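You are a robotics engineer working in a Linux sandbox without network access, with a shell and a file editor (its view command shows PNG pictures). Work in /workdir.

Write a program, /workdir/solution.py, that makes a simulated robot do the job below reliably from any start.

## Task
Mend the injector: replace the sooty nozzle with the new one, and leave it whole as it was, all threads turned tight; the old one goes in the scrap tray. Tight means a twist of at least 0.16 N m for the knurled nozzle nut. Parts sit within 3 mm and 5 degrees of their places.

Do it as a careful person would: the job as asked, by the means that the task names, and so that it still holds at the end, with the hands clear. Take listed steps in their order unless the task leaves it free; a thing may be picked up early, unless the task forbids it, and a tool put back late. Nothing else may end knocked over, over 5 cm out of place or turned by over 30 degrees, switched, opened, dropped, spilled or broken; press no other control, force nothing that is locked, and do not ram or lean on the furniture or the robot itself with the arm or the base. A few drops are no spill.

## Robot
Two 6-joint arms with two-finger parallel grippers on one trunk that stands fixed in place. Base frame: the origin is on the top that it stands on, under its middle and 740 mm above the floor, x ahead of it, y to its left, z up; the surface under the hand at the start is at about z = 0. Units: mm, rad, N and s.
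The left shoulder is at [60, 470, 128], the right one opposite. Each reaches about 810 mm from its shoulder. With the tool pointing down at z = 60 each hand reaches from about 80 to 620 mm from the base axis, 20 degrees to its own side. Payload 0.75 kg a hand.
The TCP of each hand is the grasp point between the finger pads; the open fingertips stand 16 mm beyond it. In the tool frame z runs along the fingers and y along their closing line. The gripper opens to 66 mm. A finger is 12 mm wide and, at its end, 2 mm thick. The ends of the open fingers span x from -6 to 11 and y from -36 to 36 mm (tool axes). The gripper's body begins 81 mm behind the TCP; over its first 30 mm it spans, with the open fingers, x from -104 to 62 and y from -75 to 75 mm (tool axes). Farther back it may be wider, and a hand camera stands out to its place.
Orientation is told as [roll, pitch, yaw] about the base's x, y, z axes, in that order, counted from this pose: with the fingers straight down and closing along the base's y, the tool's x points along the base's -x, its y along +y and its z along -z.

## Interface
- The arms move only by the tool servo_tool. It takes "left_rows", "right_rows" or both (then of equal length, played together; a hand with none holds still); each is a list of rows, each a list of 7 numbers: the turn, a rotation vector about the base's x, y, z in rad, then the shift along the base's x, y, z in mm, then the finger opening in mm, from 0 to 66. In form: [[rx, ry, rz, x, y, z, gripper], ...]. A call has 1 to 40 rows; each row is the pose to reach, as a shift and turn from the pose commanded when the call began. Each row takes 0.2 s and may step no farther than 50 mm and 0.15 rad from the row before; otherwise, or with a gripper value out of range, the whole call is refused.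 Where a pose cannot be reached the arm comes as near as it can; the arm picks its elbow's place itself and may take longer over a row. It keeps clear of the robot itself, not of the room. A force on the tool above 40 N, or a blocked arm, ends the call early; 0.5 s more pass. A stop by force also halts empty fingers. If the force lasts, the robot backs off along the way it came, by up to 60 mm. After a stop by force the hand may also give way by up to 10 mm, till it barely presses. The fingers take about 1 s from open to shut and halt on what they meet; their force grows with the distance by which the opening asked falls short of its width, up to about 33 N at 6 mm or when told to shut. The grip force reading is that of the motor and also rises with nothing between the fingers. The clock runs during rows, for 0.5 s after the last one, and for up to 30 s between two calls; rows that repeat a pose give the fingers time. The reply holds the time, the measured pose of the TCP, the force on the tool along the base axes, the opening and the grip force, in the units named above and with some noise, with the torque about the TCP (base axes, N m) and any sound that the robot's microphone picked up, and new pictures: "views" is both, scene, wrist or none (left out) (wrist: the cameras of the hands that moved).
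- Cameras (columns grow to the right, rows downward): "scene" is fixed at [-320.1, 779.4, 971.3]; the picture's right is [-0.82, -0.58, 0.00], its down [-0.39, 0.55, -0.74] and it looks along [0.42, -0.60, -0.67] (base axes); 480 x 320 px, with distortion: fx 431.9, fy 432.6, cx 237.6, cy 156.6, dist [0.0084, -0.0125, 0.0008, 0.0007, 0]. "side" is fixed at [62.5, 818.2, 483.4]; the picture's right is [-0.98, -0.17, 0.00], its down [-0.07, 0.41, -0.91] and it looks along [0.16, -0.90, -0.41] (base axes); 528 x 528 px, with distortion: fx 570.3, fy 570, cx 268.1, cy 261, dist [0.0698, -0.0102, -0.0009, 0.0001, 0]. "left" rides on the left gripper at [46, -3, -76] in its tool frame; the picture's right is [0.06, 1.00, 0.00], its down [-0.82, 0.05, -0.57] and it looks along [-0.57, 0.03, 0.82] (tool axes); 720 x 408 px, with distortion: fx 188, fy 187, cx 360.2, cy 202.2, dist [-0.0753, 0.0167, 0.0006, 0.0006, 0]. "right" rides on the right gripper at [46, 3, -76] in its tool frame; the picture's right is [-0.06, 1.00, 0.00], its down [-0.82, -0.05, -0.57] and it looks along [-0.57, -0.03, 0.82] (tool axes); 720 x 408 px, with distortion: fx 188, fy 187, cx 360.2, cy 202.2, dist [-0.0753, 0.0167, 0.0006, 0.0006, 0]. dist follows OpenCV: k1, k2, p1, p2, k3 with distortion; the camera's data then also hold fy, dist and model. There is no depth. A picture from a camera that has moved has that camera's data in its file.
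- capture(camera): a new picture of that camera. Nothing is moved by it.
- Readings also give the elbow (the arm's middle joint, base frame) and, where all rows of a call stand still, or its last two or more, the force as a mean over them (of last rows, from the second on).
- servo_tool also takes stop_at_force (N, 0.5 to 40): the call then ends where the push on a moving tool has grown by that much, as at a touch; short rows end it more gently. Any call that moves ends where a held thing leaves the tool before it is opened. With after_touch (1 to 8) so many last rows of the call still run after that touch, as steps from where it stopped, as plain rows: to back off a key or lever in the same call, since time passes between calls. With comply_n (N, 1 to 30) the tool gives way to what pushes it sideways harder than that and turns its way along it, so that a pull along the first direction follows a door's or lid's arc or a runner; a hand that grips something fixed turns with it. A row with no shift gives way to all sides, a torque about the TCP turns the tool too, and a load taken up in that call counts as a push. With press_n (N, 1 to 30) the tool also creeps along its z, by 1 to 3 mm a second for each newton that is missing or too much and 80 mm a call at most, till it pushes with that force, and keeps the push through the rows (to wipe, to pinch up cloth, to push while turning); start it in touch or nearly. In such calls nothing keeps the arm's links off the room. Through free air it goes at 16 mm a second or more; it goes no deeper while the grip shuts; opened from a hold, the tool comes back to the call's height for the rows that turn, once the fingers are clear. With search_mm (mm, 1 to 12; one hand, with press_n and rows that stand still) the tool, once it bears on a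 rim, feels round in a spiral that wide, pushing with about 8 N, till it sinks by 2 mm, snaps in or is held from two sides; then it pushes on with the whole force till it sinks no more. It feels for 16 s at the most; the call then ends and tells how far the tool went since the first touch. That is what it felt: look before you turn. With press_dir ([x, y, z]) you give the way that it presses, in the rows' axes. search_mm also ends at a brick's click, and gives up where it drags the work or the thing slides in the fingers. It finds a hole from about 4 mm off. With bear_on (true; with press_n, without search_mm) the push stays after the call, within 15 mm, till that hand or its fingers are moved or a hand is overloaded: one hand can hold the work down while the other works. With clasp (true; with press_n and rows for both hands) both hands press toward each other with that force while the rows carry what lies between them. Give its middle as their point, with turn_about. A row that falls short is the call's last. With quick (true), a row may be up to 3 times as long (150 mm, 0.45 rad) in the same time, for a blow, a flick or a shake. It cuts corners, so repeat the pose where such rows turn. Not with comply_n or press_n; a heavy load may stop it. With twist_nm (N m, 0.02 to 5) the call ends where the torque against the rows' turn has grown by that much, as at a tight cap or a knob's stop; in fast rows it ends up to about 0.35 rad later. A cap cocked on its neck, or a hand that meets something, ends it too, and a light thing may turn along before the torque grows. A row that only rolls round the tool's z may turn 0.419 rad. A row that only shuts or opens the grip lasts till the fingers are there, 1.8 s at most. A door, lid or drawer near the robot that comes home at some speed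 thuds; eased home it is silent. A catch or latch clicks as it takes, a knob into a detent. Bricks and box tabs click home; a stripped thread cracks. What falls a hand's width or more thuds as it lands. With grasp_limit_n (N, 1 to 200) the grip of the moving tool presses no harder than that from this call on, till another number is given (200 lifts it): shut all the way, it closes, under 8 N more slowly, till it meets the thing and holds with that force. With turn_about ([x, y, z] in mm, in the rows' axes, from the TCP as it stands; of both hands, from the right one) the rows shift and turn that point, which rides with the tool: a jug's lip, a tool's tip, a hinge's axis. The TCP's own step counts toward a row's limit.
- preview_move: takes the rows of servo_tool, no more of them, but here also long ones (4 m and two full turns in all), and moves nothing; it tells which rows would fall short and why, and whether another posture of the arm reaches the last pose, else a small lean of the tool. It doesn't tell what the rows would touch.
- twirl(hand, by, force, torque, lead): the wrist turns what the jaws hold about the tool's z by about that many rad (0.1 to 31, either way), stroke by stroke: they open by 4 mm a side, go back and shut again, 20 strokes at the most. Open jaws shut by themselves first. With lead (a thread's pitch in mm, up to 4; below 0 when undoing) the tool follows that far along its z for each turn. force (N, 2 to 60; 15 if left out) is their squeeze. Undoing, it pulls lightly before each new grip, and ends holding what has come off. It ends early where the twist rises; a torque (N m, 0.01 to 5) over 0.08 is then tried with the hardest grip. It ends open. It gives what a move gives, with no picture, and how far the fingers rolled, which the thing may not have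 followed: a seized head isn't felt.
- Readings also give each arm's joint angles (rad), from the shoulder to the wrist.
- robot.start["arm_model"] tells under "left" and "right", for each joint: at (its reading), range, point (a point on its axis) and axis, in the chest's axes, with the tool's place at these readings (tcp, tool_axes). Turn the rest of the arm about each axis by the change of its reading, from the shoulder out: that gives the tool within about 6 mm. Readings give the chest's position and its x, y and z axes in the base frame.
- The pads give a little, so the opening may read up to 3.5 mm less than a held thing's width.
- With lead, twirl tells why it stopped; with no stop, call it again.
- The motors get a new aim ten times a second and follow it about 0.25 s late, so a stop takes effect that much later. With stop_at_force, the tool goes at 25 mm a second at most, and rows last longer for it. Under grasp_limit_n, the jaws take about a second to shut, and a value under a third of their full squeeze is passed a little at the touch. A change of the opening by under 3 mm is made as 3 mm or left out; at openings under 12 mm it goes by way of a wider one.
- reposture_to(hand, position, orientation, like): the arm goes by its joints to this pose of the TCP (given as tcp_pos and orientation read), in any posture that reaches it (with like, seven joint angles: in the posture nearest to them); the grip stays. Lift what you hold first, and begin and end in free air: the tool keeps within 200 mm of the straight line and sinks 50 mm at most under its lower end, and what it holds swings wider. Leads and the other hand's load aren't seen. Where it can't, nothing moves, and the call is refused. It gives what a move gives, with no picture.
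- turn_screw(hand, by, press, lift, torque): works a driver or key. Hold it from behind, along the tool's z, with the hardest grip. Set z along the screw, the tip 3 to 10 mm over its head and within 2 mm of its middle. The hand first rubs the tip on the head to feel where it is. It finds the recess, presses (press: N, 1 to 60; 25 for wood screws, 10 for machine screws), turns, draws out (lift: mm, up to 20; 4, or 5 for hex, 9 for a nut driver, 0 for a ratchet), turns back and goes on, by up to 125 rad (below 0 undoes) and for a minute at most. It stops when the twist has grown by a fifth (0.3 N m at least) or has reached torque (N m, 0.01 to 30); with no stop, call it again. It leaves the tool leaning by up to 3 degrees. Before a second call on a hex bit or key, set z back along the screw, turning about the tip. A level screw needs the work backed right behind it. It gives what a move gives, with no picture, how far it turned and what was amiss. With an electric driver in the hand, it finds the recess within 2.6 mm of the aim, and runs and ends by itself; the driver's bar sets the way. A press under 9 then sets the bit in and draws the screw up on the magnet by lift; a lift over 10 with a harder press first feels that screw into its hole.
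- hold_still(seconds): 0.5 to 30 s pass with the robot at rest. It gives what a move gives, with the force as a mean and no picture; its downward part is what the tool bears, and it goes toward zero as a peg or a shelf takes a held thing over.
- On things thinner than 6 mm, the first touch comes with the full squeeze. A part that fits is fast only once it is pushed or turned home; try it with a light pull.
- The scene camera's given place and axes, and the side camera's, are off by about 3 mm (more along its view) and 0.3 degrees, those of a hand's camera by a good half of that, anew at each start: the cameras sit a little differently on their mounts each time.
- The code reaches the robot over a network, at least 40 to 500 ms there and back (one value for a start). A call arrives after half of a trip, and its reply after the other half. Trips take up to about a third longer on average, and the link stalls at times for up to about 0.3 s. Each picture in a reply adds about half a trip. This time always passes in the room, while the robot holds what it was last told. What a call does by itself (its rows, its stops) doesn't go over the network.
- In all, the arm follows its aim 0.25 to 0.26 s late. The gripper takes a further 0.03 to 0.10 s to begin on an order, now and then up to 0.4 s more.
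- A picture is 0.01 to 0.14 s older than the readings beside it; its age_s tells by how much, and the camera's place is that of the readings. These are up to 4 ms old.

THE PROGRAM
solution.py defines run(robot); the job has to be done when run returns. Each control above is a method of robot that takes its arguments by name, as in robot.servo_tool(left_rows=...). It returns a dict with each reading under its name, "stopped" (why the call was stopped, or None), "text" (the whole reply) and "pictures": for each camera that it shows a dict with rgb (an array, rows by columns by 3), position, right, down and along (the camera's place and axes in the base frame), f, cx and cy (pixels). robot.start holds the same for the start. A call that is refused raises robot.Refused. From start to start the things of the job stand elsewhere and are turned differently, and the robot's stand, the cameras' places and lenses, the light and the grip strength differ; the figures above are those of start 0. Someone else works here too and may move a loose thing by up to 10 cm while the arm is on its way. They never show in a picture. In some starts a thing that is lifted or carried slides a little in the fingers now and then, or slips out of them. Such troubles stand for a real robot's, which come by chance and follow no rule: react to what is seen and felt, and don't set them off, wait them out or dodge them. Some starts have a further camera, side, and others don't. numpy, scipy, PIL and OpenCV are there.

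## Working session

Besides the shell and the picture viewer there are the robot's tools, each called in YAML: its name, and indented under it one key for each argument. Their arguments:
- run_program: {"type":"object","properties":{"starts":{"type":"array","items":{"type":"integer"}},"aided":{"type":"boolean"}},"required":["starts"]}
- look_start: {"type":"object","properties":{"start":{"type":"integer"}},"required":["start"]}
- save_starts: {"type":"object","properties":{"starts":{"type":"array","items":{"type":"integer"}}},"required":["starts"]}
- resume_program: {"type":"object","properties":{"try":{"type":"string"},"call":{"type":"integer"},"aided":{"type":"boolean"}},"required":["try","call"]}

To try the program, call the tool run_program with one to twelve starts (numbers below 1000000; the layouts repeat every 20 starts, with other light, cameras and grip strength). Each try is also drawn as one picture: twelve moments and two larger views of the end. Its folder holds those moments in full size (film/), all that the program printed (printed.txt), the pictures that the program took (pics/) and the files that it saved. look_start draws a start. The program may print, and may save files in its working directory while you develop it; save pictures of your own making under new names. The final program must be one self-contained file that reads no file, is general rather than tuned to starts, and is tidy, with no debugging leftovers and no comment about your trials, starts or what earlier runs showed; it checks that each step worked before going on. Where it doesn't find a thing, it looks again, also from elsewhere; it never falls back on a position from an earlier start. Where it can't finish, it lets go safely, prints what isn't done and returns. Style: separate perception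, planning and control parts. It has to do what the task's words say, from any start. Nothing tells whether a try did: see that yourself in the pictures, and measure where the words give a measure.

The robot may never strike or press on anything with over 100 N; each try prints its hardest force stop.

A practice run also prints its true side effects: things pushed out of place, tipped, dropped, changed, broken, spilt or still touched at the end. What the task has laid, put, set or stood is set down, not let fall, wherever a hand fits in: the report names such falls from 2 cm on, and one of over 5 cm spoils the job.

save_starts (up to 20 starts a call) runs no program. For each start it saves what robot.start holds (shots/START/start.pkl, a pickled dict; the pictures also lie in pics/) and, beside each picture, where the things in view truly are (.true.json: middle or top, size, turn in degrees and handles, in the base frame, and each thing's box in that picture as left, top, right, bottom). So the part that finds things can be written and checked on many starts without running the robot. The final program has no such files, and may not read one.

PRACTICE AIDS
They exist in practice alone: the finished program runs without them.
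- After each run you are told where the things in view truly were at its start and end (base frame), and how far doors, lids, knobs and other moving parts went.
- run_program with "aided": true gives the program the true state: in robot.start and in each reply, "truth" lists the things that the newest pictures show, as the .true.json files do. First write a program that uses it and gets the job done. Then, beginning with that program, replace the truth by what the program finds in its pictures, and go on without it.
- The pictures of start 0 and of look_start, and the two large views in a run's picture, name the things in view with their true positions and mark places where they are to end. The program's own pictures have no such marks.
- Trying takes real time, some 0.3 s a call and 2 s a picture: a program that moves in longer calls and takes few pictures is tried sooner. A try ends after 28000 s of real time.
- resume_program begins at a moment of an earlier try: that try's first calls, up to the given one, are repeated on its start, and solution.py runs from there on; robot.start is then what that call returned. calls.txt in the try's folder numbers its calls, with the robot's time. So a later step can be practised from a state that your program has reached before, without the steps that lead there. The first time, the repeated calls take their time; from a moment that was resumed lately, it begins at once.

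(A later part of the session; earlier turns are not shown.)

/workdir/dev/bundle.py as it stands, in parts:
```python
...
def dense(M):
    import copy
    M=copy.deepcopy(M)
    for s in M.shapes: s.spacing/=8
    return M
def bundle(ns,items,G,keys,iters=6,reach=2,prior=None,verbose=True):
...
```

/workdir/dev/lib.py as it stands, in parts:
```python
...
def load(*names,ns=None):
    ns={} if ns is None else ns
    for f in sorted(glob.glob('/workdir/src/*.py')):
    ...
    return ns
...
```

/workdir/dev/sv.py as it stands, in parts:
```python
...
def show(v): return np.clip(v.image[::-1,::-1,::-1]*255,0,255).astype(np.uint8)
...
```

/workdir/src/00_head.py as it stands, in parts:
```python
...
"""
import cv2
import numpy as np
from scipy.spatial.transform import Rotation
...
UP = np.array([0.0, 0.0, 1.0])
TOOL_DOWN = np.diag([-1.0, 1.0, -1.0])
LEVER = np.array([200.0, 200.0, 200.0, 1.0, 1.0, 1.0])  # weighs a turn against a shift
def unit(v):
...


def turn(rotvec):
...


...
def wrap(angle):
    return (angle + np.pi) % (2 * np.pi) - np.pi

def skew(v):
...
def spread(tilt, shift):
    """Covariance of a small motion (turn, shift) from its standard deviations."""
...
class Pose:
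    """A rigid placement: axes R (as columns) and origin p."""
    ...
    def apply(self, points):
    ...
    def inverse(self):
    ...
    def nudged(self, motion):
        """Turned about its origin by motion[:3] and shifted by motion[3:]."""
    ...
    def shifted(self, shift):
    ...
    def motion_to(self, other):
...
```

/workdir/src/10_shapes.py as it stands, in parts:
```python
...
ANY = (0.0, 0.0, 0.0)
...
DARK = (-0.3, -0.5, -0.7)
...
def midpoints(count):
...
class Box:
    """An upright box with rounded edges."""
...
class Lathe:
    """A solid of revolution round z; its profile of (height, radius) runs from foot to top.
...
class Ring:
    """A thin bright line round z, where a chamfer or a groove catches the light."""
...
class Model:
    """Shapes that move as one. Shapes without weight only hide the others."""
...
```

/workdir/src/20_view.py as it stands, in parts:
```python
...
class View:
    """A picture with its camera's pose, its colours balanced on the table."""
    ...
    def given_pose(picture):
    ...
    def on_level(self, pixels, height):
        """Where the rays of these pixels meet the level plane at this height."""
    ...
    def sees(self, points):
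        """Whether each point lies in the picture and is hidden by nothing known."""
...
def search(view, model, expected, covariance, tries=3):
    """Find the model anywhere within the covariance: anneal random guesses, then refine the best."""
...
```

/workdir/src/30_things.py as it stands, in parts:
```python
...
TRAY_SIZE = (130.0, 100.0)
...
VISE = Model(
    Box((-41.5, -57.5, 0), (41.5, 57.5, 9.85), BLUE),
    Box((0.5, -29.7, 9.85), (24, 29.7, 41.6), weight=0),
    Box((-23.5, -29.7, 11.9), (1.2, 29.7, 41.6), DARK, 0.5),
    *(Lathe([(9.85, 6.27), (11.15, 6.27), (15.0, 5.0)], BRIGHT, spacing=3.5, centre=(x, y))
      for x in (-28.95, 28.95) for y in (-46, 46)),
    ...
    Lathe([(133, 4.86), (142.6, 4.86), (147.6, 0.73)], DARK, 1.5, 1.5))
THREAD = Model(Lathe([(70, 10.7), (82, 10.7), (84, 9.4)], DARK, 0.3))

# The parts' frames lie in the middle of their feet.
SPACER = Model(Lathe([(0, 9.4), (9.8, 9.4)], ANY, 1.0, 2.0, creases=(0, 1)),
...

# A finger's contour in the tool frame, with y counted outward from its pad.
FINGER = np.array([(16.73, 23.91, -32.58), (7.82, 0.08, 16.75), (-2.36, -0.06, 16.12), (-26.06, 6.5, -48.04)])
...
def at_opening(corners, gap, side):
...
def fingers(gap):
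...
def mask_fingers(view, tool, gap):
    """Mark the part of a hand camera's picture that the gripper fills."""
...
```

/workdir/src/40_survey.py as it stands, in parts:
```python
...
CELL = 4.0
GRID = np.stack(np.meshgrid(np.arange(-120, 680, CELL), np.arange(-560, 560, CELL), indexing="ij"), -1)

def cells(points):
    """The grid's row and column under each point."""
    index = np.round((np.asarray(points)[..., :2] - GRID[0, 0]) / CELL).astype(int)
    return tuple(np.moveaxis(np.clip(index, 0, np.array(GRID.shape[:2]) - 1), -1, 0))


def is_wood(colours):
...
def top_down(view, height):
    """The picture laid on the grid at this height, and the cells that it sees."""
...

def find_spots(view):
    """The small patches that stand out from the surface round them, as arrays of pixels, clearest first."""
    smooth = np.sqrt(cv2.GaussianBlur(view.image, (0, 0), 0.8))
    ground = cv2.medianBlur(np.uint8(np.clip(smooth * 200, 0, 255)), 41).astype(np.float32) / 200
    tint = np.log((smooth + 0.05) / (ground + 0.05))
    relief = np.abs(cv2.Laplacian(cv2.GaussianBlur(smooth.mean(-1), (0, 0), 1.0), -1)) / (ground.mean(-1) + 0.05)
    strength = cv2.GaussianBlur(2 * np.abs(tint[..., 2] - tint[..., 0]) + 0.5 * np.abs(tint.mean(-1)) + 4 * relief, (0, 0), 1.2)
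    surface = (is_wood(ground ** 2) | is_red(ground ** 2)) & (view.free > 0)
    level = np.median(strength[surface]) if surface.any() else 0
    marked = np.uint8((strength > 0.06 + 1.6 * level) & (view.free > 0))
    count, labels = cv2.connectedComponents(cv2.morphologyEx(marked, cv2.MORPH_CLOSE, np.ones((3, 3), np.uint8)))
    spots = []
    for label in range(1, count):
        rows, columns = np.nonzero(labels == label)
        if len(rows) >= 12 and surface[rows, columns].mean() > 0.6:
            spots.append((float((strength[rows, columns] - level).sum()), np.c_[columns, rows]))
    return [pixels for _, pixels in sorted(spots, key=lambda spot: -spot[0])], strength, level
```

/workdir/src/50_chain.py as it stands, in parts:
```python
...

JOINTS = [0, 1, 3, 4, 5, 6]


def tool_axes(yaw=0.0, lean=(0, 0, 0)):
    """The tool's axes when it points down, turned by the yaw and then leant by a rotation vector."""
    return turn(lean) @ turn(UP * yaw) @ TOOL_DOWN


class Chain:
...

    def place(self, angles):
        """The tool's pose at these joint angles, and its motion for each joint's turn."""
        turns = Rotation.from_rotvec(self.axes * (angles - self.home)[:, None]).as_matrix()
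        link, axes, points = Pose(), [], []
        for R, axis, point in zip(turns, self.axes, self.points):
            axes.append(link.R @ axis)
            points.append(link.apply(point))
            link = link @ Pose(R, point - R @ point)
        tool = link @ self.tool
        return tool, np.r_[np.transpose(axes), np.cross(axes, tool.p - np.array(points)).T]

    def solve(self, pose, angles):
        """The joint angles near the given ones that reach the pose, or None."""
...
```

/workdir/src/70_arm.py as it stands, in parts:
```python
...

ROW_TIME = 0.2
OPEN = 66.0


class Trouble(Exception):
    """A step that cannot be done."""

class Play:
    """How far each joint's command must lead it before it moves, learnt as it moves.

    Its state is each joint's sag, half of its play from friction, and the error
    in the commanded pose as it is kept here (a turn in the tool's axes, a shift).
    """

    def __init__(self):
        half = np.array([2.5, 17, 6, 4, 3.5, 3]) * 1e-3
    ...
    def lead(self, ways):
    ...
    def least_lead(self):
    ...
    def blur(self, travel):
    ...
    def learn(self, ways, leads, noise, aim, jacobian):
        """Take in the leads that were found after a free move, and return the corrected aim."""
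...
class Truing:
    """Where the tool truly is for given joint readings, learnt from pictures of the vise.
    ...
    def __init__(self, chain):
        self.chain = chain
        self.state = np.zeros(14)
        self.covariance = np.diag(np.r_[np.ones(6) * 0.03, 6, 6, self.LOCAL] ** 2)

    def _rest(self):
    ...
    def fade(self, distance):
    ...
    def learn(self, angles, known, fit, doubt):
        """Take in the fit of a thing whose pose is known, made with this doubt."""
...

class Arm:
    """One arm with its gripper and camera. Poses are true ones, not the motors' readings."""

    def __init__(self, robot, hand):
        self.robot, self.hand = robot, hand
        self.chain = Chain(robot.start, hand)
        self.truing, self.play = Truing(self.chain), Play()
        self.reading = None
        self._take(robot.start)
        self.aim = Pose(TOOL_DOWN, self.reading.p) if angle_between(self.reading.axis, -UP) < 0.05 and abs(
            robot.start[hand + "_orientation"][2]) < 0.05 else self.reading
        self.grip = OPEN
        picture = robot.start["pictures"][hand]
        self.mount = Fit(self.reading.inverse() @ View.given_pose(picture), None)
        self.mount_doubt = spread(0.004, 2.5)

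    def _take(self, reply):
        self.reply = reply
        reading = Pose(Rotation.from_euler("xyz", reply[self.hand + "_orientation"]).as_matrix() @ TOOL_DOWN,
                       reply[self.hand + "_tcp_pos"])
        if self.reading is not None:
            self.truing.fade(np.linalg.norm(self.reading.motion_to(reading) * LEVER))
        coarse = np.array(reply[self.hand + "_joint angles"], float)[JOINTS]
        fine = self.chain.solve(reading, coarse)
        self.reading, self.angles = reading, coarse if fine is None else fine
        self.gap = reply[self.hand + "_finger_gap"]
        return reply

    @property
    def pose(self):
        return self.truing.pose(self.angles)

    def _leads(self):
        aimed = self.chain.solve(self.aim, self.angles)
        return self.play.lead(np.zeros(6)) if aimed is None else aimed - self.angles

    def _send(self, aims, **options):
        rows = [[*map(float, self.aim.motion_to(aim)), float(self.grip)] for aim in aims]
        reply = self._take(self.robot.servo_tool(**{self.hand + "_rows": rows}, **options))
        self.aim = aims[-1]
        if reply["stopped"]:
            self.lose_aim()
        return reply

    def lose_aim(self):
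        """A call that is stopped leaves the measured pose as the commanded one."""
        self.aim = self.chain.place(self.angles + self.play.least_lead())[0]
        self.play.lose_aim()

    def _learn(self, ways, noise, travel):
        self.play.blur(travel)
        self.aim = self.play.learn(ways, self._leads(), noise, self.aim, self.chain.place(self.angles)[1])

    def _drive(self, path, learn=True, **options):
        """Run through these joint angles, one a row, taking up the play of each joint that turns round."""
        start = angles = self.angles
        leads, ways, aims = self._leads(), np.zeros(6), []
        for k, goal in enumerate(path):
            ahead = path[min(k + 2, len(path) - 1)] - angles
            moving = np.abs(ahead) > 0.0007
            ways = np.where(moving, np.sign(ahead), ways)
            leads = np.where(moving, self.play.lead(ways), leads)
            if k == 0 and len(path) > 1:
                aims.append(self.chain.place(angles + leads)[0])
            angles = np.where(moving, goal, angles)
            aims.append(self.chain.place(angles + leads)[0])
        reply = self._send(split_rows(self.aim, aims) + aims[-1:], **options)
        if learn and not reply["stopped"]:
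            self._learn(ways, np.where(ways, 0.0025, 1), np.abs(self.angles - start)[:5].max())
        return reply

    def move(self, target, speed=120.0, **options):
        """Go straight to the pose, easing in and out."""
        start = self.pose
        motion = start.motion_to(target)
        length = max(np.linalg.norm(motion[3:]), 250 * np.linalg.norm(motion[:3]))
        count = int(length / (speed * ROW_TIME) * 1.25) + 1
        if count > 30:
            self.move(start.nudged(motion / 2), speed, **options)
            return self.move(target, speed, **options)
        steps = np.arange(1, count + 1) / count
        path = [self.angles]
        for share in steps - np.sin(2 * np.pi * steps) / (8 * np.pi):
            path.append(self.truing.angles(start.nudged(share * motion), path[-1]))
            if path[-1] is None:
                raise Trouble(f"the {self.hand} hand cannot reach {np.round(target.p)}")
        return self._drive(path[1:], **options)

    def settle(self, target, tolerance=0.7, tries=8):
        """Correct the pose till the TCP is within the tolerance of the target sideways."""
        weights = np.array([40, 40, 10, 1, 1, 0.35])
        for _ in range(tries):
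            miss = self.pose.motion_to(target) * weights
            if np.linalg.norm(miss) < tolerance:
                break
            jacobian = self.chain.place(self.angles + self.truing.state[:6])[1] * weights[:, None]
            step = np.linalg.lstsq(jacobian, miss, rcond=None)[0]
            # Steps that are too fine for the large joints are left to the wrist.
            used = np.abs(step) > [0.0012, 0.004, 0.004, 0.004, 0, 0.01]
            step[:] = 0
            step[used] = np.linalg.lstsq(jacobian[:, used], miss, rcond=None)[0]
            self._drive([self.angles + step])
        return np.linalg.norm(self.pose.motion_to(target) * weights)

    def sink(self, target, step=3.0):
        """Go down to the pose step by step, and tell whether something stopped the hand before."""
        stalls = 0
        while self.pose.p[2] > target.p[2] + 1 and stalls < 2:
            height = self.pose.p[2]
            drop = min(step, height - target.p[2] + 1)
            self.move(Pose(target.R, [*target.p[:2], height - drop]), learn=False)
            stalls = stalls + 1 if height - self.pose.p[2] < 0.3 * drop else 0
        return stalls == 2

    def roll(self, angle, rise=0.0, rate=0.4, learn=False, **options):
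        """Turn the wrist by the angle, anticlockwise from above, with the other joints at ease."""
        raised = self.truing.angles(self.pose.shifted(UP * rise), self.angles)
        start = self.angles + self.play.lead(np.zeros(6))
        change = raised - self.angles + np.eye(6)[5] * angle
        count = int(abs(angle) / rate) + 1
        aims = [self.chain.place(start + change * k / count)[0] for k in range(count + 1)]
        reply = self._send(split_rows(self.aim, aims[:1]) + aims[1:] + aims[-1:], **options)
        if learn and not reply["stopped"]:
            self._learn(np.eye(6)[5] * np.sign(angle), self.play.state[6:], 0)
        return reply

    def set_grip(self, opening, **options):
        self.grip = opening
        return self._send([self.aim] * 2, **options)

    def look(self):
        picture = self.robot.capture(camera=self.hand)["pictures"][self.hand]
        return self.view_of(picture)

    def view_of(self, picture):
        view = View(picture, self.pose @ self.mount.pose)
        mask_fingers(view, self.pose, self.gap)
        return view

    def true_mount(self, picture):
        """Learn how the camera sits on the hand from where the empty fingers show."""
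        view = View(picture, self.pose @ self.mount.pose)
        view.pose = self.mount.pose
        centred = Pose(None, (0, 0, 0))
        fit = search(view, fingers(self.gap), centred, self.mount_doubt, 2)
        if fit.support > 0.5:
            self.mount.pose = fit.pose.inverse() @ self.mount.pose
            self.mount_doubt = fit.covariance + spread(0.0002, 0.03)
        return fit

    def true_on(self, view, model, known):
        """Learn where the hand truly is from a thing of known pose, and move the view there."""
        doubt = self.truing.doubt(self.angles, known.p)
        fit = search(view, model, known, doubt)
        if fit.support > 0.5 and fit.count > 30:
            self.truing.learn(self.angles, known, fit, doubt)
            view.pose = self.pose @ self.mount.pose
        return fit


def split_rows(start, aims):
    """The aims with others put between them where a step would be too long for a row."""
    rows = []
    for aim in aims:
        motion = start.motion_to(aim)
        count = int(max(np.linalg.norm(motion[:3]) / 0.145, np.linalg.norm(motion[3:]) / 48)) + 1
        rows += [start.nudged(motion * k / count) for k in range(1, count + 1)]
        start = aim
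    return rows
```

View /workdir/v/a.png

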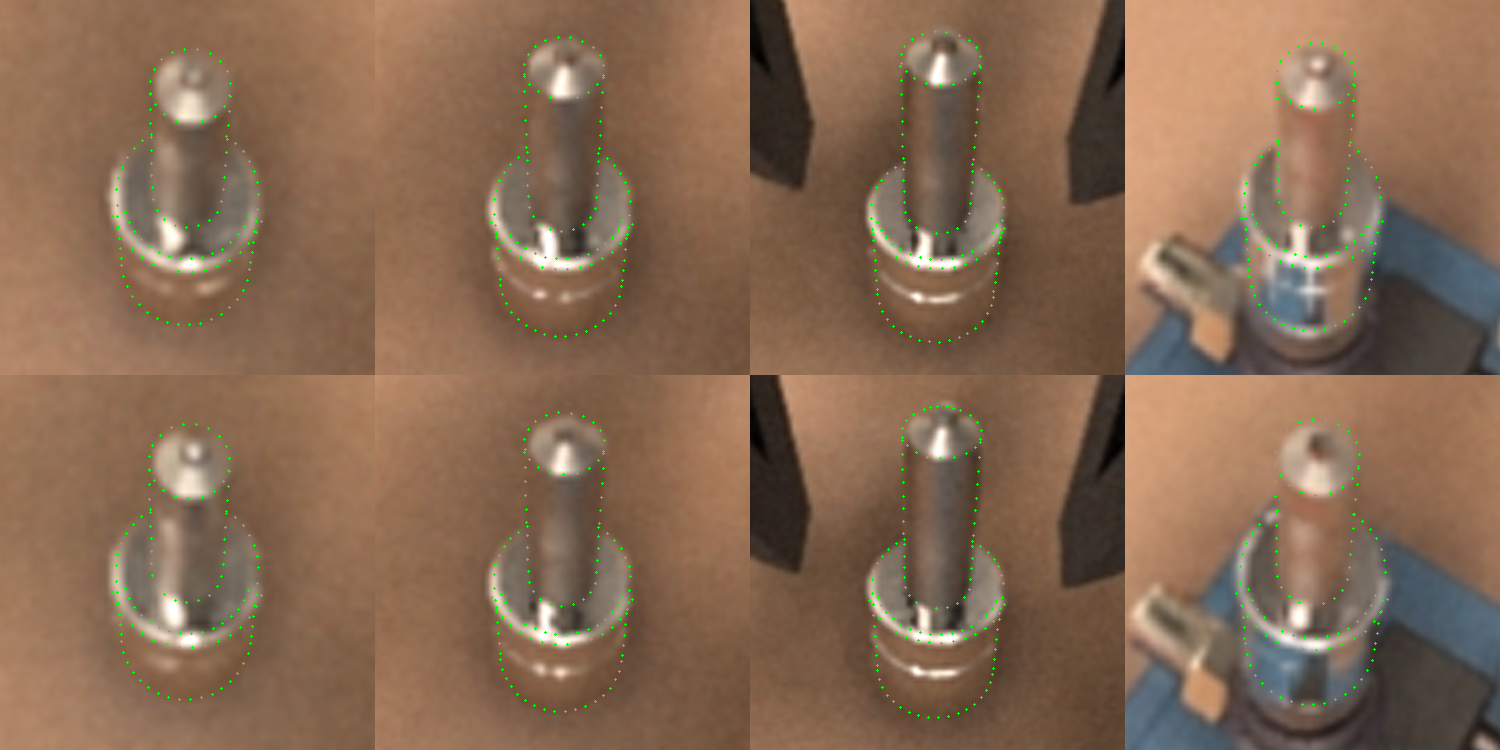

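```bash
cd /workdir && python3 - <<'EOF'
p='src/30_things.py'; s=open(p).read()
a=s.index("# The parts' frames"); b=s.index("# A finger's contour")
s=s[:a]+'''TRAY = Model(Box((-65, -50, 0), (65, 50, 25), weight=0))
TRAY_FLOOR = 4.0
THREAD_PITCH, THREAD_TURNS = 1.5, 4
THREAD_LENGTH = THREAD_PITCH * THREAD_TURNS


class Part:
    """A round part of the injector. Its frame lies in the middle of its foot.

    The seat is the height of its foot in the whole injector. It is gripped at
    the grip height, where it has the given width, that far along the pads' x.
    """

    def __init__(self, name, model, radius, height, seat, grip_height, width, pad_x):
        self.name, self.model, self.radius, self.height, self.seat = name, model, radius, height, seat
        self.grip_height, self.width, self.pad_x = grip_height, width, pad_x
        self.pose = None


def make_parts():
    spacer = Model(Lathe([(0, 9.4), (9.8, 9.4)], ANY, 1.0, 2.0, creases=(0, 1)),
                   Lathe([(9.8, 2.3), (16.2, 2.3), (16.8, 1.5)], ANY, 0.5, 1.2, creases=(0,)))
    sooty = Model(Lathe([(0, 9.25), (21.6, 9.25), (21.61, 4.6), (48.8, 4.6), (53.5, 0.5)], DARK, 1.0, 1.5))
    shiny = Model(Lathe([(0, 9.4), (21.6, 9.4)], ANY, 0.4, 1.5),
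                  Lathe([(21.61, 4.6), (49.7, 4.6), (53.7, 0.5)], ANY, 0.7, 1.5, creases=(1,)),
                  Ring(21.5, 9.2), Ring(12.5, 9.25, 0.6))
    nut = Model(Lathe([(0, 13.5), (1.2, 14.4), (34, 14.4), (35, 13.5), (45.1, 13.5), (48, 11.44), (48.001, 5.45)],
                      ANY, 1.0, 2.0, creases=(4, 5, 6)))
    sleeve = Model(Lathe([(0, 10.44), (11.5, 10.44), (12, 9.94), (12.001, 5.6)], ANY, 1.0, 1.5, creases=(2, 3)))
    return (Part("spacer", spacer, 9.5, 17, 84, 7, 19, 2.5),
            Part("sooty nozzle", sooty, 9.5, 54, 94, 31, 9, 2.0),
            Part("new nozzle", shiny, 9.5, 54, 94, 31, 9, 2.0),
            Part("nut", nut, 14.5, 48, 73, 23, 29, 0.0),
            Part("sleeve", sleeve, 10.5, 12, 121, 7.5, 21, 2.5))


'''+s[b:]
s=s.replace('''THREAD = Model(Lathe([(70, 10.7), (82, 10.7), (84, 9.4)], DARK, 0.3))

''','')
open(p,'w').write(s)

p='src/40_survey.py'; s=open(p).read()
s=s[:s.index("def find_spots")]+'''def chart_table(views):
    """The cells that show bare wood, and those that something large covers."""
    wood, other = np.zeros((2, *GRID.shape[:2]), bool)
    for view in views:
        colours, seen = top_down(view, 0)
        wood |= seen & is_wood(colours)
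        other |= seen & ~is_wood(colours)
    covered = cv2.morphologyEx(np.uint8(other & ~wood), cv2.MORPH_OPEN, disc(8))
    covered = cv2.morphologyEx(covered, cv2.MORPH_CLOSE, disc(28)) > 0
    return wood & ~covered, covered


def disc(radius):
    size = 2 * int(round(radius / CELL)) + 1
    return cv2.getStructuringElement(cv2.MORPH_ELLIPSE, (size, size))


def bare_pixels(view, covered):
    """The pixels in which nothing that is known stands before the table."""
    height, width = view.free.shape
    pixels = np.stack(np.meshgrid(np.arange(1, width, 3), np.arange(1, height, 3)), -1)
    floor = view.on_level(pixels, 0)
    bare = view.sees(floor) & ~covered[cells(floor)] & (np.abs(floor[:, :2] - SEARCH_CENTRE) < SEARCH_SPAN).all(1)
    bare = cv2.resize(np.uint8(bare).reshape(pixels.shape[:2]), (width, height), interpolation=cv2.INTER_NEAREST)
    return cv2.erode(bare, np.ones((7, 7), np.uint8)) > 0


def find_spots(view, covered):
    """The middles of the small patches that stand out from the table, clearest first."""
    bare = bare_pixels(view, covered)
    if bare.sum() < 500:
        return []
    smooth = np.sqrt(cv2.GaussianBlur(view.image, (0, 0), 0.8))
    share = cv2.GaussianBlur(np.float32(bare), (0, 0), 12)[..., None] + 1e-6
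    filled = np.where(bare[..., None], smooth, cv2.GaussianBlur(smooth * bare[..., None], (0, 0), 12) / share)
    ground = cv2.medianBlur(np.uint8(np.clip(filled * 200, 0, 255)), 61).astype(np.float32) / 200
    tint = np.log((smooth + 0.05) / (ground + 0.05))
    relief = np.abs(cv2.Laplacian(cv2.GaussianBlur(smooth.mean(-1), (0, 0), 1.0), -1)) / (ground.mean(-1) + 0.05)
    strength = 2 * np.abs(tint[..., 2] - tint[..., 0]) + 0.3 * np.abs(tint.mean(-1)) + 4 * relief
    level = np.median(strength[bare])
    strength = cv2.GaussianBlur(strength * bare, (0, 0), 1.2)
    marked = cv2.morphologyEx(np.uint8(strength > 0.06 + 1.6 * level), cv2.MORPH_CLOSE, np.ones((5, 5), np.uint8))
    count, labels = cv2.connectedComponents(marked)
    spots = []
    for label in range(1, count):
        rows, columns = np.nonzero(labels == label)
        if len(rows) >= 20 and cv2.distanceTransform(np.uint8(labels == label), cv2.DIST_L2, 3).max() > 2:
            spots.append((float(strength[rows, columns].sum()), np.array([columns.mean(), rows.mean()])))
    return [middle for _, middle in sorted(spots, key=lambda spot: -spot[0])]


def find_standing(view, part, covered):
    """Fits of the part, standing on the table, to the spots in the view, best first."""
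    fits = []
    for middle in find_spots(view, covered)[:8]:
        guess = Pose(None, view.on_level(middle, part.height / 2)[0] * [1, 1, 0])
        fit = search(view, part.model, guess, spread(0.005, [5, 5, 1]), 2)
        if fit.count > 30 and fit.support > 0.3:
            fits.append(fit)
    return sorted(fits, key=lambda fit: -fit.support)
'''
s=s.replace('''

def cells(points):''','''SEARCH_CENTRE, SEARCH_SPAN = np.array([240.0, 0.0]), np.array([300.0, 420.0])


def cells(points):''',1)
open(p,'w').write(s)

p='src/50_chain.py'; s=open(p).read()
a=s.index("def tool_axes"); b=s.index("    def place(")
s=s[:a]+'''def tool_axes(yaw=0.0, lean=0.0):
    """The tool's axes with its fingers leant out toward the bearing that the yaw gives."""
    return turn(UP * yaw) @ turn([0, -lean, 0]) @ TOOL_DOWN


def yaw_of(pose):
    return float(np.arctan2(-pose.R[0, 1], pose.R[1, 1]))


class Chain:
    """The joints of one arm, from the robot's own description. Waist and roll count anticlockwise from above."""

    def __init__(self, start, hand):
        model, chest = start["arm_model"][hand], np.array(start["chest position"], float)
        home, ranges, points, axes = (np.array(model[key], float)[JOINTS] for key in ("at", "range", "point", "axis"))
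        self.signs = np.ones(6)
        self.signs[[0, 5]] = np.sign(axes[[0, 5], 2])
        self.home, self.ranges = home * self.signs, np.sort(ranges * self.signs[:, None])
        self.points, self.axes = points + chest, unit(axes) * self.signs[:, None]
        self.tool = Pose(Rotation.from_matrix(np.transpose(model["tool_axes"])).as_matrix(), model["tcp"] + chest)
        self.shoulder, self.wrist = self.points[1], self.tool.local(self.points[4])

    def bearing(self, point):
        return float(np.arctan2(point[1] - self.shoulder[1], point[0] - self.shoulder[0]))

    def posture(self, pose):
        """The joint angles with the elbow up that reach the pose with room to spare, or None."""
        wrist = pose.apply(self.wrist)
        if not 170 < np.linalg.norm(wrist - self.shoulder) < REACH:
            return None
        waist = self.bearing(wrist)
        angles = self.solve(pose, np.array([waist, 0.3, 1.2, 0, 1.6, wrap(yaw_of(pose) - waist)]))
        if angles is None or abs(angles[3]) > 1.5 or angles[4] < 0.25:
            return None
        angles[5] = wrap(angles[5])
        return angles if np.abs(angles - np.clip(angles, *(self.ranges + [0.08, -0.08]).T)).max() == 0 else None

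'''+s[b:]
s=s.replace("JOINTS = [0, 1, 3, 4, 5, 6]\n","JOINTS = [0, 1, 3, 4, 5, 6]\nREACH = 588.0  # of the wrist from the shoulder, short of a straight elbow\n")
open(p,'w').write(s)
EOF
cat > src/60_plan.py <<'EOF'


# --------------------------------------------------------------------------
# Planning: room, stances and routes
# --------------------------------------------------------------------------

PAD_Z = 10.0  # where along the tool's z the pads take hold
MARGINS = (0, 8, 16, 28)
LEANS = np.radians([0, 8, 15, 22, 30, 40])


def lattice(*ranges):
    return np.stack(np.meshgrid(*(np.linspace(*r) for r in ranges)), -1).reshape(-1, 3)


def hand_points(gap):
    """Points on the gripper's underside and flanks, in the tool frame."""
    finger = np.r_[lattice((-6, 11, 3), (0, 3, 2), (16, 16, 1)), lattice((-11, 13, 3), (0, 12, 2), (0, -8, 2)),
                   lattice((-22, 18, 4), (0, 25, 3), (-20, -32, 2)), lattice((-33, 32, 6), (0, 42, 4), (-45, -45, 1))]
    body = np.r_[lattice((-104, 62, 14), (-75, 75, 13), (-81, -81, 1)), lattice((30, 62, 3), (-25, 25, 4), (-70, -70, 1)),
                 lattice((-104, 62, 2), (-75, 75, 7), (-111, -140, 2)), lattice((-60, 60, 2), (-60, 60, 5), (-170, -240, 3))]
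    return np.r_[at_opening(finger, gap, -1), at_opening(finger, gap, 1), body]


def part_points(part):
    angles = midpoints(10) * 2 * np.pi
    rim = np.c_[np.cos(angles), np.sin(angles), 0 * angles] * part.radius
    return np.r_[rim, rim + UP * part.height]


def grasp_pose(part, pose, axes):
    """The tool's pose, with these axes, that grips the part at this pose."""
    return Pose(axes, pose.apply(UP * part.grip_height) - axes @ [part.pad_x, 0, PAD_Z])


class Bench:
    """What is known of the things on the table."""

    def __init__(self):
        self.parts = self.spacer, self.sooty, self.new, self.nut, self.sleeve = make_parts()
        self.vise = self.tray = None
        self.bare = self.covered = np.zeros(GRID.shape[:2], bool)

    def seat(self, part, rise=0.0):
        return self.vise.shifted(UP * (part.seat + rise))

    def on_injector(self, pose):
        return pose is not None and pose.p[2] > 60 and np.linalg.norm((pose.p - self.vise.p)[:2]) < 8

    def placed(self, but=None):
        return [part for part in self.parts if part.pose is not None and part is not but]

    def blockers(self, but=None):
        things = [(VISE, self.vise), (TRAY, self.tray)] + [(part.model, part.pose) for part in self.placed(but)]
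        return [(model, pose) for model, pose in things if pose is not None]

    def room(self, but=None, injector=True):
        """The free room over the table, without this part and, if asked, without the injector."""
        # What covers the table and is not known is taken to rise steeply, as a leaning card does.
        depth = cv2.distanceTransform(np.uint8(self.covered), cv2.DIST_L2, 3) * CELL
        heights = np.where(self.covered, np.minimum(3 * depth, 270), -100).astype(np.float32)
        floor = np.dstack([GRID, np.zeros(GRID.shape[:2])])

        def stand(inside, height):
            heights[inside] = np.maximum(heights[inside], height)

        def round_about(point, radius):
            return np.linalg.norm(GRID - point[:2], axis=-1) < radius + CELL / 2

        stand(round_about(np.zeros(2), 35), 900)
        if self.tray is not None:
            beyond = (np.abs(self.tray.local(floor)[..., :2]) - np.array(TRAY_SIZE) / 2).max(-1)
            stand(np.abs(beyond + 3) < 6, 25)
        if self.vise is not None:
            local = np.abs(self.vise.local(floor)[..., :2])
            stand((local < [43, 59]).all(-1), 15)
            stand((local < [31, 31]).all(-1), 42)
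            stand((local < [38, 9]).all(-1), 62)
            if injector:
                stand(round_about(self.vise.p, 13), 84)
        for part in self.placed(but):
            if injector or not self.on_injector(part.pose):
                top = part.pose.apply(part_points(part))[:, 2].max()
                for height in (0, part.height / 2, part.height):
                    stand(round_about(part.pose.apply(UP * height), part.radius), top)
        return Room(heights)


class Room:
    """A map of heights, grown by each of the margins."""

    def __init__(self, heights):
        self.layers = [cv2.dilate(heights, disc(margin)) + 0.6 * margin for margin in MARGINS]

    def crowding(self, points):
        """Nothing where all points keep the widest margin, and more for each margin that they break."""
        under = cells(points)
        shares = np.array([np.mean(points[..., 2] < np.maximum(layer[under], -1)) for layer in self.layers])
        return float((shares > 0) @ np.array([60, 25, 8, 2]) + 60 * shares.sum())


def best_yaw(chain, part, pose, lean, top, room):
    """The yaw that grips the part at this pose with most room, and reaches up to the top height, with its cost."""
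    points, options = hand_points(part.width + 26), []
    for roll in np.arange(-2.6, 2.61, 0.2):
        yaw = chain.bearing(pose.p) + roll
        grasp = grasp_pose(part, pose, tool_axes(yaw, lean))
        options.append((room.crowding(grasp.apply(points)) + 1.5 * abs(roll), yaw, grasp))
    for cost, yaw, grasp in sorted(options, key=lambda option: option[0]):
        raised = grasp.shifted(UP * max(top - grasp.p[2], 25))
        if chain.posture(grasp) is not None and chain.posture(raised) is not None:
            return cost, yaw
    return np.inf, None


def plan_stance(chain, bench, part, pose, lean):
    """The cost and the yaw of gripping or releasing the part at this pose with this lean."""
    on_injector = bench.on_injector(pose)
    top = ENTRY_HEIGHTS[part.name] + part.grip_height + PAD_Z if on_injector else part.height + 55
    return best_yaw(chain, part, pose, lean, top, bench.room(but=part, injector=not on_injector))


def plan_carry(arms, bench, part, start, end):
    """The arm, lean and first yaw that carry the part best; the first arm is preferred. None if there is none."""
    best_cost, best = 150, None
    for rank, arm in enumerate(arms):
        for lean in LEANS:
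            cost = 12 * rank + 40 * lean + 60 * lean ** 2
            if cost < best_cost:
                first, yaw = plan_stance(arm.chain, bench, part, start, lean)
                cost += first + plan_stance(arm.chain, bench, part, end, lean)[0]
            if cost < best_cost:
                best_cost, best = cost, (arm, lean, yaw)
    return best


def plan_rest(chains, bench, part):
    """A bare place near the vise where each of these arms can set the part down upright, or None."""
    room = bench.room(but=part)
    taken = np.uint8(~bench.bare | (room.layers[0] > 0))
    space = cv2.distanceTransform(1 - taken, cv2.DIST_L2, 5) * CELL
    options = []
    for radius in (115, 140, 170, 200):
        for angle in np.arange(0, 2 * np.pi, np.pi / 10):
            pose = Pose(None, bench.vise.p + radius * np.array([np.cos(angle), np.sin(angle), 0]))
            if space[cells(pose.p)] > 36:
                options.append((0.08 * radius + 0.3 * max(0, 75 - space[cells(pose.p)]), pose))
    best_cost, best = np.inf, None
    for cost, pose in sorted(options, key=lambda option: option[0]):
        if cost < best_cost:
            cost += sum(best_yaw(chain, part, pose, 0, 170, room)[0] for chain in chains)
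        if cost < best_cost:
            best_cost, best = cost, pose
    return best


def highest_over(chain, pose, height):
    """The joint angles for the pose raised to this height, or as near to it as the arm reaches."""
    for z in np.arange(max(height, pose.p[2]), pose.p[2] - 1, -8):
        angles = chain.posture(Pose(pose.R, [*pose.p[:2], z]))
        if angles is not None:
            return angles
    return None


def plan_route(chain, start, goal, points, room):
    """The lowest way up, over and down from the start to the goal that has room for the points.

    Returns the poses between which the joints move evenly.
    """
    best_cost, best = np.inf, None
    for height in np.arange(min(start.p[2], goal.p[2]), 340, 12):
        ends = [highest_over(chain, pose, height) for pose in (start, goal)]
        if ends[0] is not None and ends[1] is not None:
            way = [chain.place(angles)[0] for angles in np.linspace(*ends, 30)]
            cost = room.crowding(np.array([pose.apply(points) for pose in way])) + 0.12 * height
            if cost < best_cost:
                best_cost, best = cost, (way[0], way[-1])
        if 0.12 * height > best_cost:
            break
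    return best
EOF
python3 - <<'EOF'
p='/workdir/src/60_plan.py'; s=open(p).read()
s=s.replace("top = ENTRY_HEIGHTS[part.name] + part.grip_height + PAD_Z if on_injector else part.height + 55","top = part.entry + part.grip_height + PAD_Z + 8 if on_injector else part.height + 55")
open(p,'w').write(s)
p='/workdir/src/30_things.py'; s=open(p).read()
s=s.replace('''    The seat is the height of its foot in the whole injector. It is gripped at
    the grip height, where it has the given width, that far along the pads' x.
''','''    Its foot is at the seat's height in the whole injector, and clear of all
    below it at the entry's. It is gripped at the grip height, where it has the
    given width, and lies at pad_x along the tool's x.
''').replace("height, seat, grip_height, width, pad_x):\n        self.name, self.model, self.radius, self.height, self.seat = name, model, radius, height, seat\n","height, seat, entry, grip_height, width, pad_x):\n        self.name, self.model, self.radius, self.height = name, model, radius, height\n        self.seat, self.entry = seat, entry\n")
s=s.replace("17, 84, 7,","17, 84, 98, 7,").replace("54, 94, 31,","54, 94, 111, 31,").replace("48, 73, 23,","48, 73, 157, 23,").replace("12, 121, 7.5","12, 121, 157, 7.5")
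open(p,'w').write(s)

p='/workdir/src/70_arm.py'; s=open(p).read()
s=s.replace('''class Play:''','''class Slipped(Trouble):
    """A part is not in the fingers, or not where it was expected."""


class Play:''')
s=s.replace('''        self.covariance = np.diag(np.r_[np.ones(6) * 0.03, 6, 6, self.LOCAL] ** 2)
''','''        self.covariance = np.diag(np.r_[np.ones(6) * 0.03, 7, 7, self.LOCAL] ** 2)
''')
a=s.index("class Arm:")
s=s[:a]+'''class Arm:
    """One arm with its gripper and camera. Poses are true ones, not the motors' readings."""

    def __init__(self, robot, hand):
        self.robot, self.hand = robot, hand
        self.chain = Chain(robot.start, hand)
        self.truing, self.play = Truing(self.chain), Play()
        self.reading, self.grip, self.trued = None, OPEN, False
        self.load = self.hold = None  # the part in the fingers, and its pose in the tool frame
        self._take(robot.start)
        self.lose_aim()
        self.mount = self.reading.inverse() @ View.given_pose(robot.start["pictures"][hand])
        self.mount_doubt = spread(0.004, 2.5)

    def _take(self, reply):
        self.reply = reply
        reading = Pose(Rotation.from_euler("xyz", reply[self.hand + "_orientation"]).as_matrix() @ TOOL_DOWN,
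                       reply[self.hand + "_tcp_pos"])
        if self.reading is not None:
            self.truing.fade(np.linalg.norm(self.reading.motion_to(reading) * LEVER))
        coarse = np.array(reply[self.hand + "_joint angles"], float)[JOINTS] * self.chain.signs
        fine = self.chain.solve(reading, coarse)
        self.reading, self.angles = reading, coarse if fine is None else fine
        self.gap = reply[self.hand + "_finger_gap"]
        return reply

    @property
    def pose(self):
        return self.truing.pose(self.angles)

    @property
    def load_pose(self):
        return self.pose @ self.hold

    @property
    def twist(self):
        """The torque on the tool, anticlockwise from above."""
        return float(-self.reading.axis @ self.reply[self.hand + "_torque"])

    def _leads(self):
        aimed = self.chain.solve(self.aim, self.angles)
        return self.play.lead(np.zeros(6)) if aimed is None else aimed - self.angles

    def _send(self, aims, **options):
        for first in range(0, len(aims), MOST_ROWS):
            batch = aims[first:first + MOST_ROWS]
            rows = [[*map(float, self.aim.motion_to(aim)), float(self.grip)] for aim in batch]
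            reply = self._take(self.robot.servo_tool(**{self.hand + "_rows": rows}, **options))
            self.aim = batch[-1]
            if reply["stopped"]:
                self.lose_aim()
                break
        if self.load is not None and self.gap < self.load.width - 5:
            part, self.load = self.load, None
            raise Slipped(f"the {part.name} left the fingers")
        return reply

    def lose_aim(self):
        """A call that is stopped leaves the measured pose as the commanded one."""
        self.aim = self.chain.place(self.angles + self.play.least_lead())[0]
        self.play.lose_aim()

    def _learn(self, ways, noise, travel):
        self.play.blur(travel)
        self.aim = self.play.learn(ways, self._leads(), noise, self.aim, self.chain.place(self.angles)[1])

    def _drive(self, path, learn=True):
        """Run through these joint angles, one a row, taking up the play of each joint that turns round."""
        start = angles = self.angles
        leads, ways, aims = self._leads(), np.zeros(6), []
        for k, goal in enumerate(path):
            ahead = path[min(k + 2, len(path) - 1)] - angles
            moving = np.abs(ahead) > 0.0007
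            ways = np.where(moving, np.sign(ahead), ways)
            leads = np.where(moving, self.play.lead(ways), leads)
            if k == 0 and len(path) > 1:
                aims.append(self.chain.place(angles + leads)[0])
            angles = np.where(moving, goal, angles)
            aims.append(self.chain.place(angles + leads)[0])
        reply = self._send(split_rows(self.aim, aims) + aims[-1:])
        if learn and not reply["stopped"]:
            self._learn(ways, np.where(ways, 0.0025, 1), np.abs(self.angles - start)[:5].max())
        return not reply["stopped"]

    def _angles_for(self, pose, near):
        angles = self.truing.angles(pose, near)
        if angles is None:
            raise Trouble(f"the {self.hand} hand cannot reach {np.round(pose.p)}")
        return angles

    def move(self, target, speed=100.0):
        """Go straight to the pose."""
        start = self.pose
        motion = start.motion_to(target)
        path = [self.angles]
        for share in easing(motion, speed):
            path.append(self._angles_for(start.nudged(share * motion), path[-1]))
        if not self._drive(path[1:]):
            raise Trouble(f"the {self.hand} hand met something")

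    def swing(self, target, speed=160.0):
        """Go to the pose with all joints moving evenly."""
        posture = self.chain.posture(target)
        goal = self._angles_for(target, self.angles if posture is None else posture)
        motion = self.pose.motion_to(target)
        motion[:3] = UP * np.abs(goal - self.angles).max()
        if not self._drive([self.angles + share * (goal - self.angles) for share in easing(motion, speed)]):
            raise Trouble(f"the {self.hand} hand met something")

    def travel(self, target, room):
        """Go to the pose over whatever stands in the way."""
        points = hand_points(max(self.gap, self.grip))
        if self.load is not None:
            points = np.r_[points, self.hold.apply(part_points(self.load))]
        route = plan_route(self.chain, self.pose, target, points, room)
        if route is None:
            raise Trouble(f"the {self.hand} hand has no way to {np.round(target.p)}")
        if route[0].p[2] > self.pose.p[2] + 3:
            self.move(route[0])
        self.swing(route[1])
        if route[1].p[2] > target.p[2] + 1:
            self.move(target)

    def _miss(self, target, point):
        """How far a point that rides with the tool is from its place at the target, with the joints' effect on it."""
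        pose, jacobian = self.pose, self.chain.place(self.angles + self.truing.state[:6])[1]
        jacobian[3:] -= skew(pose.R @ point) @ jacobian[:3]
        return np.r_[pose.motion_to(target)[:3], target.apply(point) - pose.apply(point)], jacobian

    def _correct(self, miss, jacobian, weights, learn=True):
        """One small step against the miss. What is too fine for the large joints is left to the wrist."""
        miss, jacobian = miss * weights, jacobian * weights[:, None]
        step = np.linalg.lstsq(jacobian, miss, rcond=None)[0]
        used = np.abs(step) > [0.0012, 0.004, 0.004, 0.004, 0, 0.01]
        step[:] = 0
        step[used] = np.linalg.lstsq(jacobian[:, used], miss, rcond=None)[0]
        self._drive([self.angles + step], learn)

    def settle(self, target, point=(0, 0, PAD_Z), tolerance=0.7, height_weight=0.35):
        """Correct the pose till the point is within the tolerance of its place."""
        weights = np.array([40, 40, 10, 1, 1, height_weight])
        for _ in range(10):
            miss, jacobian = self._miss(target, point)
            if np.linalg.norm(miss * weights) < tolerance:
                break
            self._correct(miss, jacobian, weights)

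    def slide(self, target, point, step):
        """Go up or down to the pose in steps that keep the point in line. False if something stops the hand."""
        weights, stalls = np.array([60, 60, 10, 1, 1, 1]), 0
        way = np.sign(self._miss(target, point)[0][5])
        for _ in range(60):
            miss, jacobian = self._miss(target, point)
            left = way * miss[5]
            if left < 1:
                return True
            miss[5] = way * (min(step, left + 1) if stalls == 0 else 3 + 2.5 * (stalls - 1))
            self._correct(miss, jacobian, weights, learn=False)
            stalls = stalls + 1 if left - way * self._miss(target, point)[0][5] < 0.6 else 0
            if stalls == 4:
                break
        return False

    def roll(self, angle, rise=0.0, rate=0.4, learn=False, **options):
        """Turn the wrist by the angle with the other joints at ease. False if the call was stopped."""
        raised = self._angles_for(self.pose.shifted(UP * rise), self.angles)
        start = self.angles + self.play.lead(np.zeros(6))
        change = raised - self.angles + np.eye(6)[5] * angle
        count = int(abs(angle) / rate) + 1
        aims = [self.chain.place(start + change * k / count)[0] for k in range(count + 1)]
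        reply = self._send(split_rows(self.aim, aims[:1]) + aims[1:] + aims[-1:], **options)
        if learn and not reply["stopped"]:
            self._learn(np.eye(6)[5] * np.sign(angle), self.play.state[6:], 0)
        return not reply["stopped"]

    def stay(self):
        self._send([self.aim])

    def set_grip(self, opening):
        self.grip = min(opening, OPEN)
        self._send([self.aim] * 2)

    def let_go(self, opening):
        self.roll(0)
        self.load = None
        self.set_grip(opening)

    def look(self):
        return self.view_of(self.robot.capture(camera=self.hand)["pictures"][self.hand])

    def view_of(self, picture):
        view = View(picture, self.pose @ self.mount)
        mask_fingers(view, self.pose, self.gap)
        return view

    def true_mount(self, view):
        """Learn how the camera sits on the hand from where the empty fingers show."""
        own = copy.copy(view)
        own.pose, own.free, own.blockers = self.mount, np.ones_like(view.free), []
        fit = search(own, fingers(self.gap), Pose(), self.mount_doubt, 2)
        if fit.support > 0.5:
            self.mount = fit.pose.inverse() @ self.mount
            self.mount_doubt = fit.covariance + spread(0.0002, 0.03)
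            view.pose = self.pose @ self.mount

    def true_on(self, view, model, known):
        """Learn where the hand truly is from a thing of known pose, and move the view there."""
        doubt = self.truing.doubt(self.angles, known.p)
        fit = search(view, model, known, doubt)
        if fit.support < 0.5 or fit.count < 40:
            return False
        self.truing.learn(self.angles, known, fit, doubt)
        view.pose = self.pose @ self.mount
        return True


def easing(motion, speed):
    """The shares of a motion, one a row, that ease in and out at this speed."""
    length = max(np.linalg.norm(motion[3:]), 250 * np.linalg.norm(motion[:3]))
    count = int(1.25 * length / (speed * ROW_TIME)) + 1
    steps = np.arange(1, count + 1) / count
    return steps - np.sin(2 * np.pi * steps) / (8 * np.pi)


'''+s[s.index("def split_rows"):]
s=s.replace("ROW_TIME = 0.2\n","ROW_TIME = 0.2\nMOST_ROWS = 40\n")
open(p,'w').write(s)
p='/workdir/src/00_head.py'; s=open(p).read()
s=s.replace("import cv2\n","import copy\n\nimport cv2\n"); open(p,'w').write(s)
EOF
```

```text
(no output)
```

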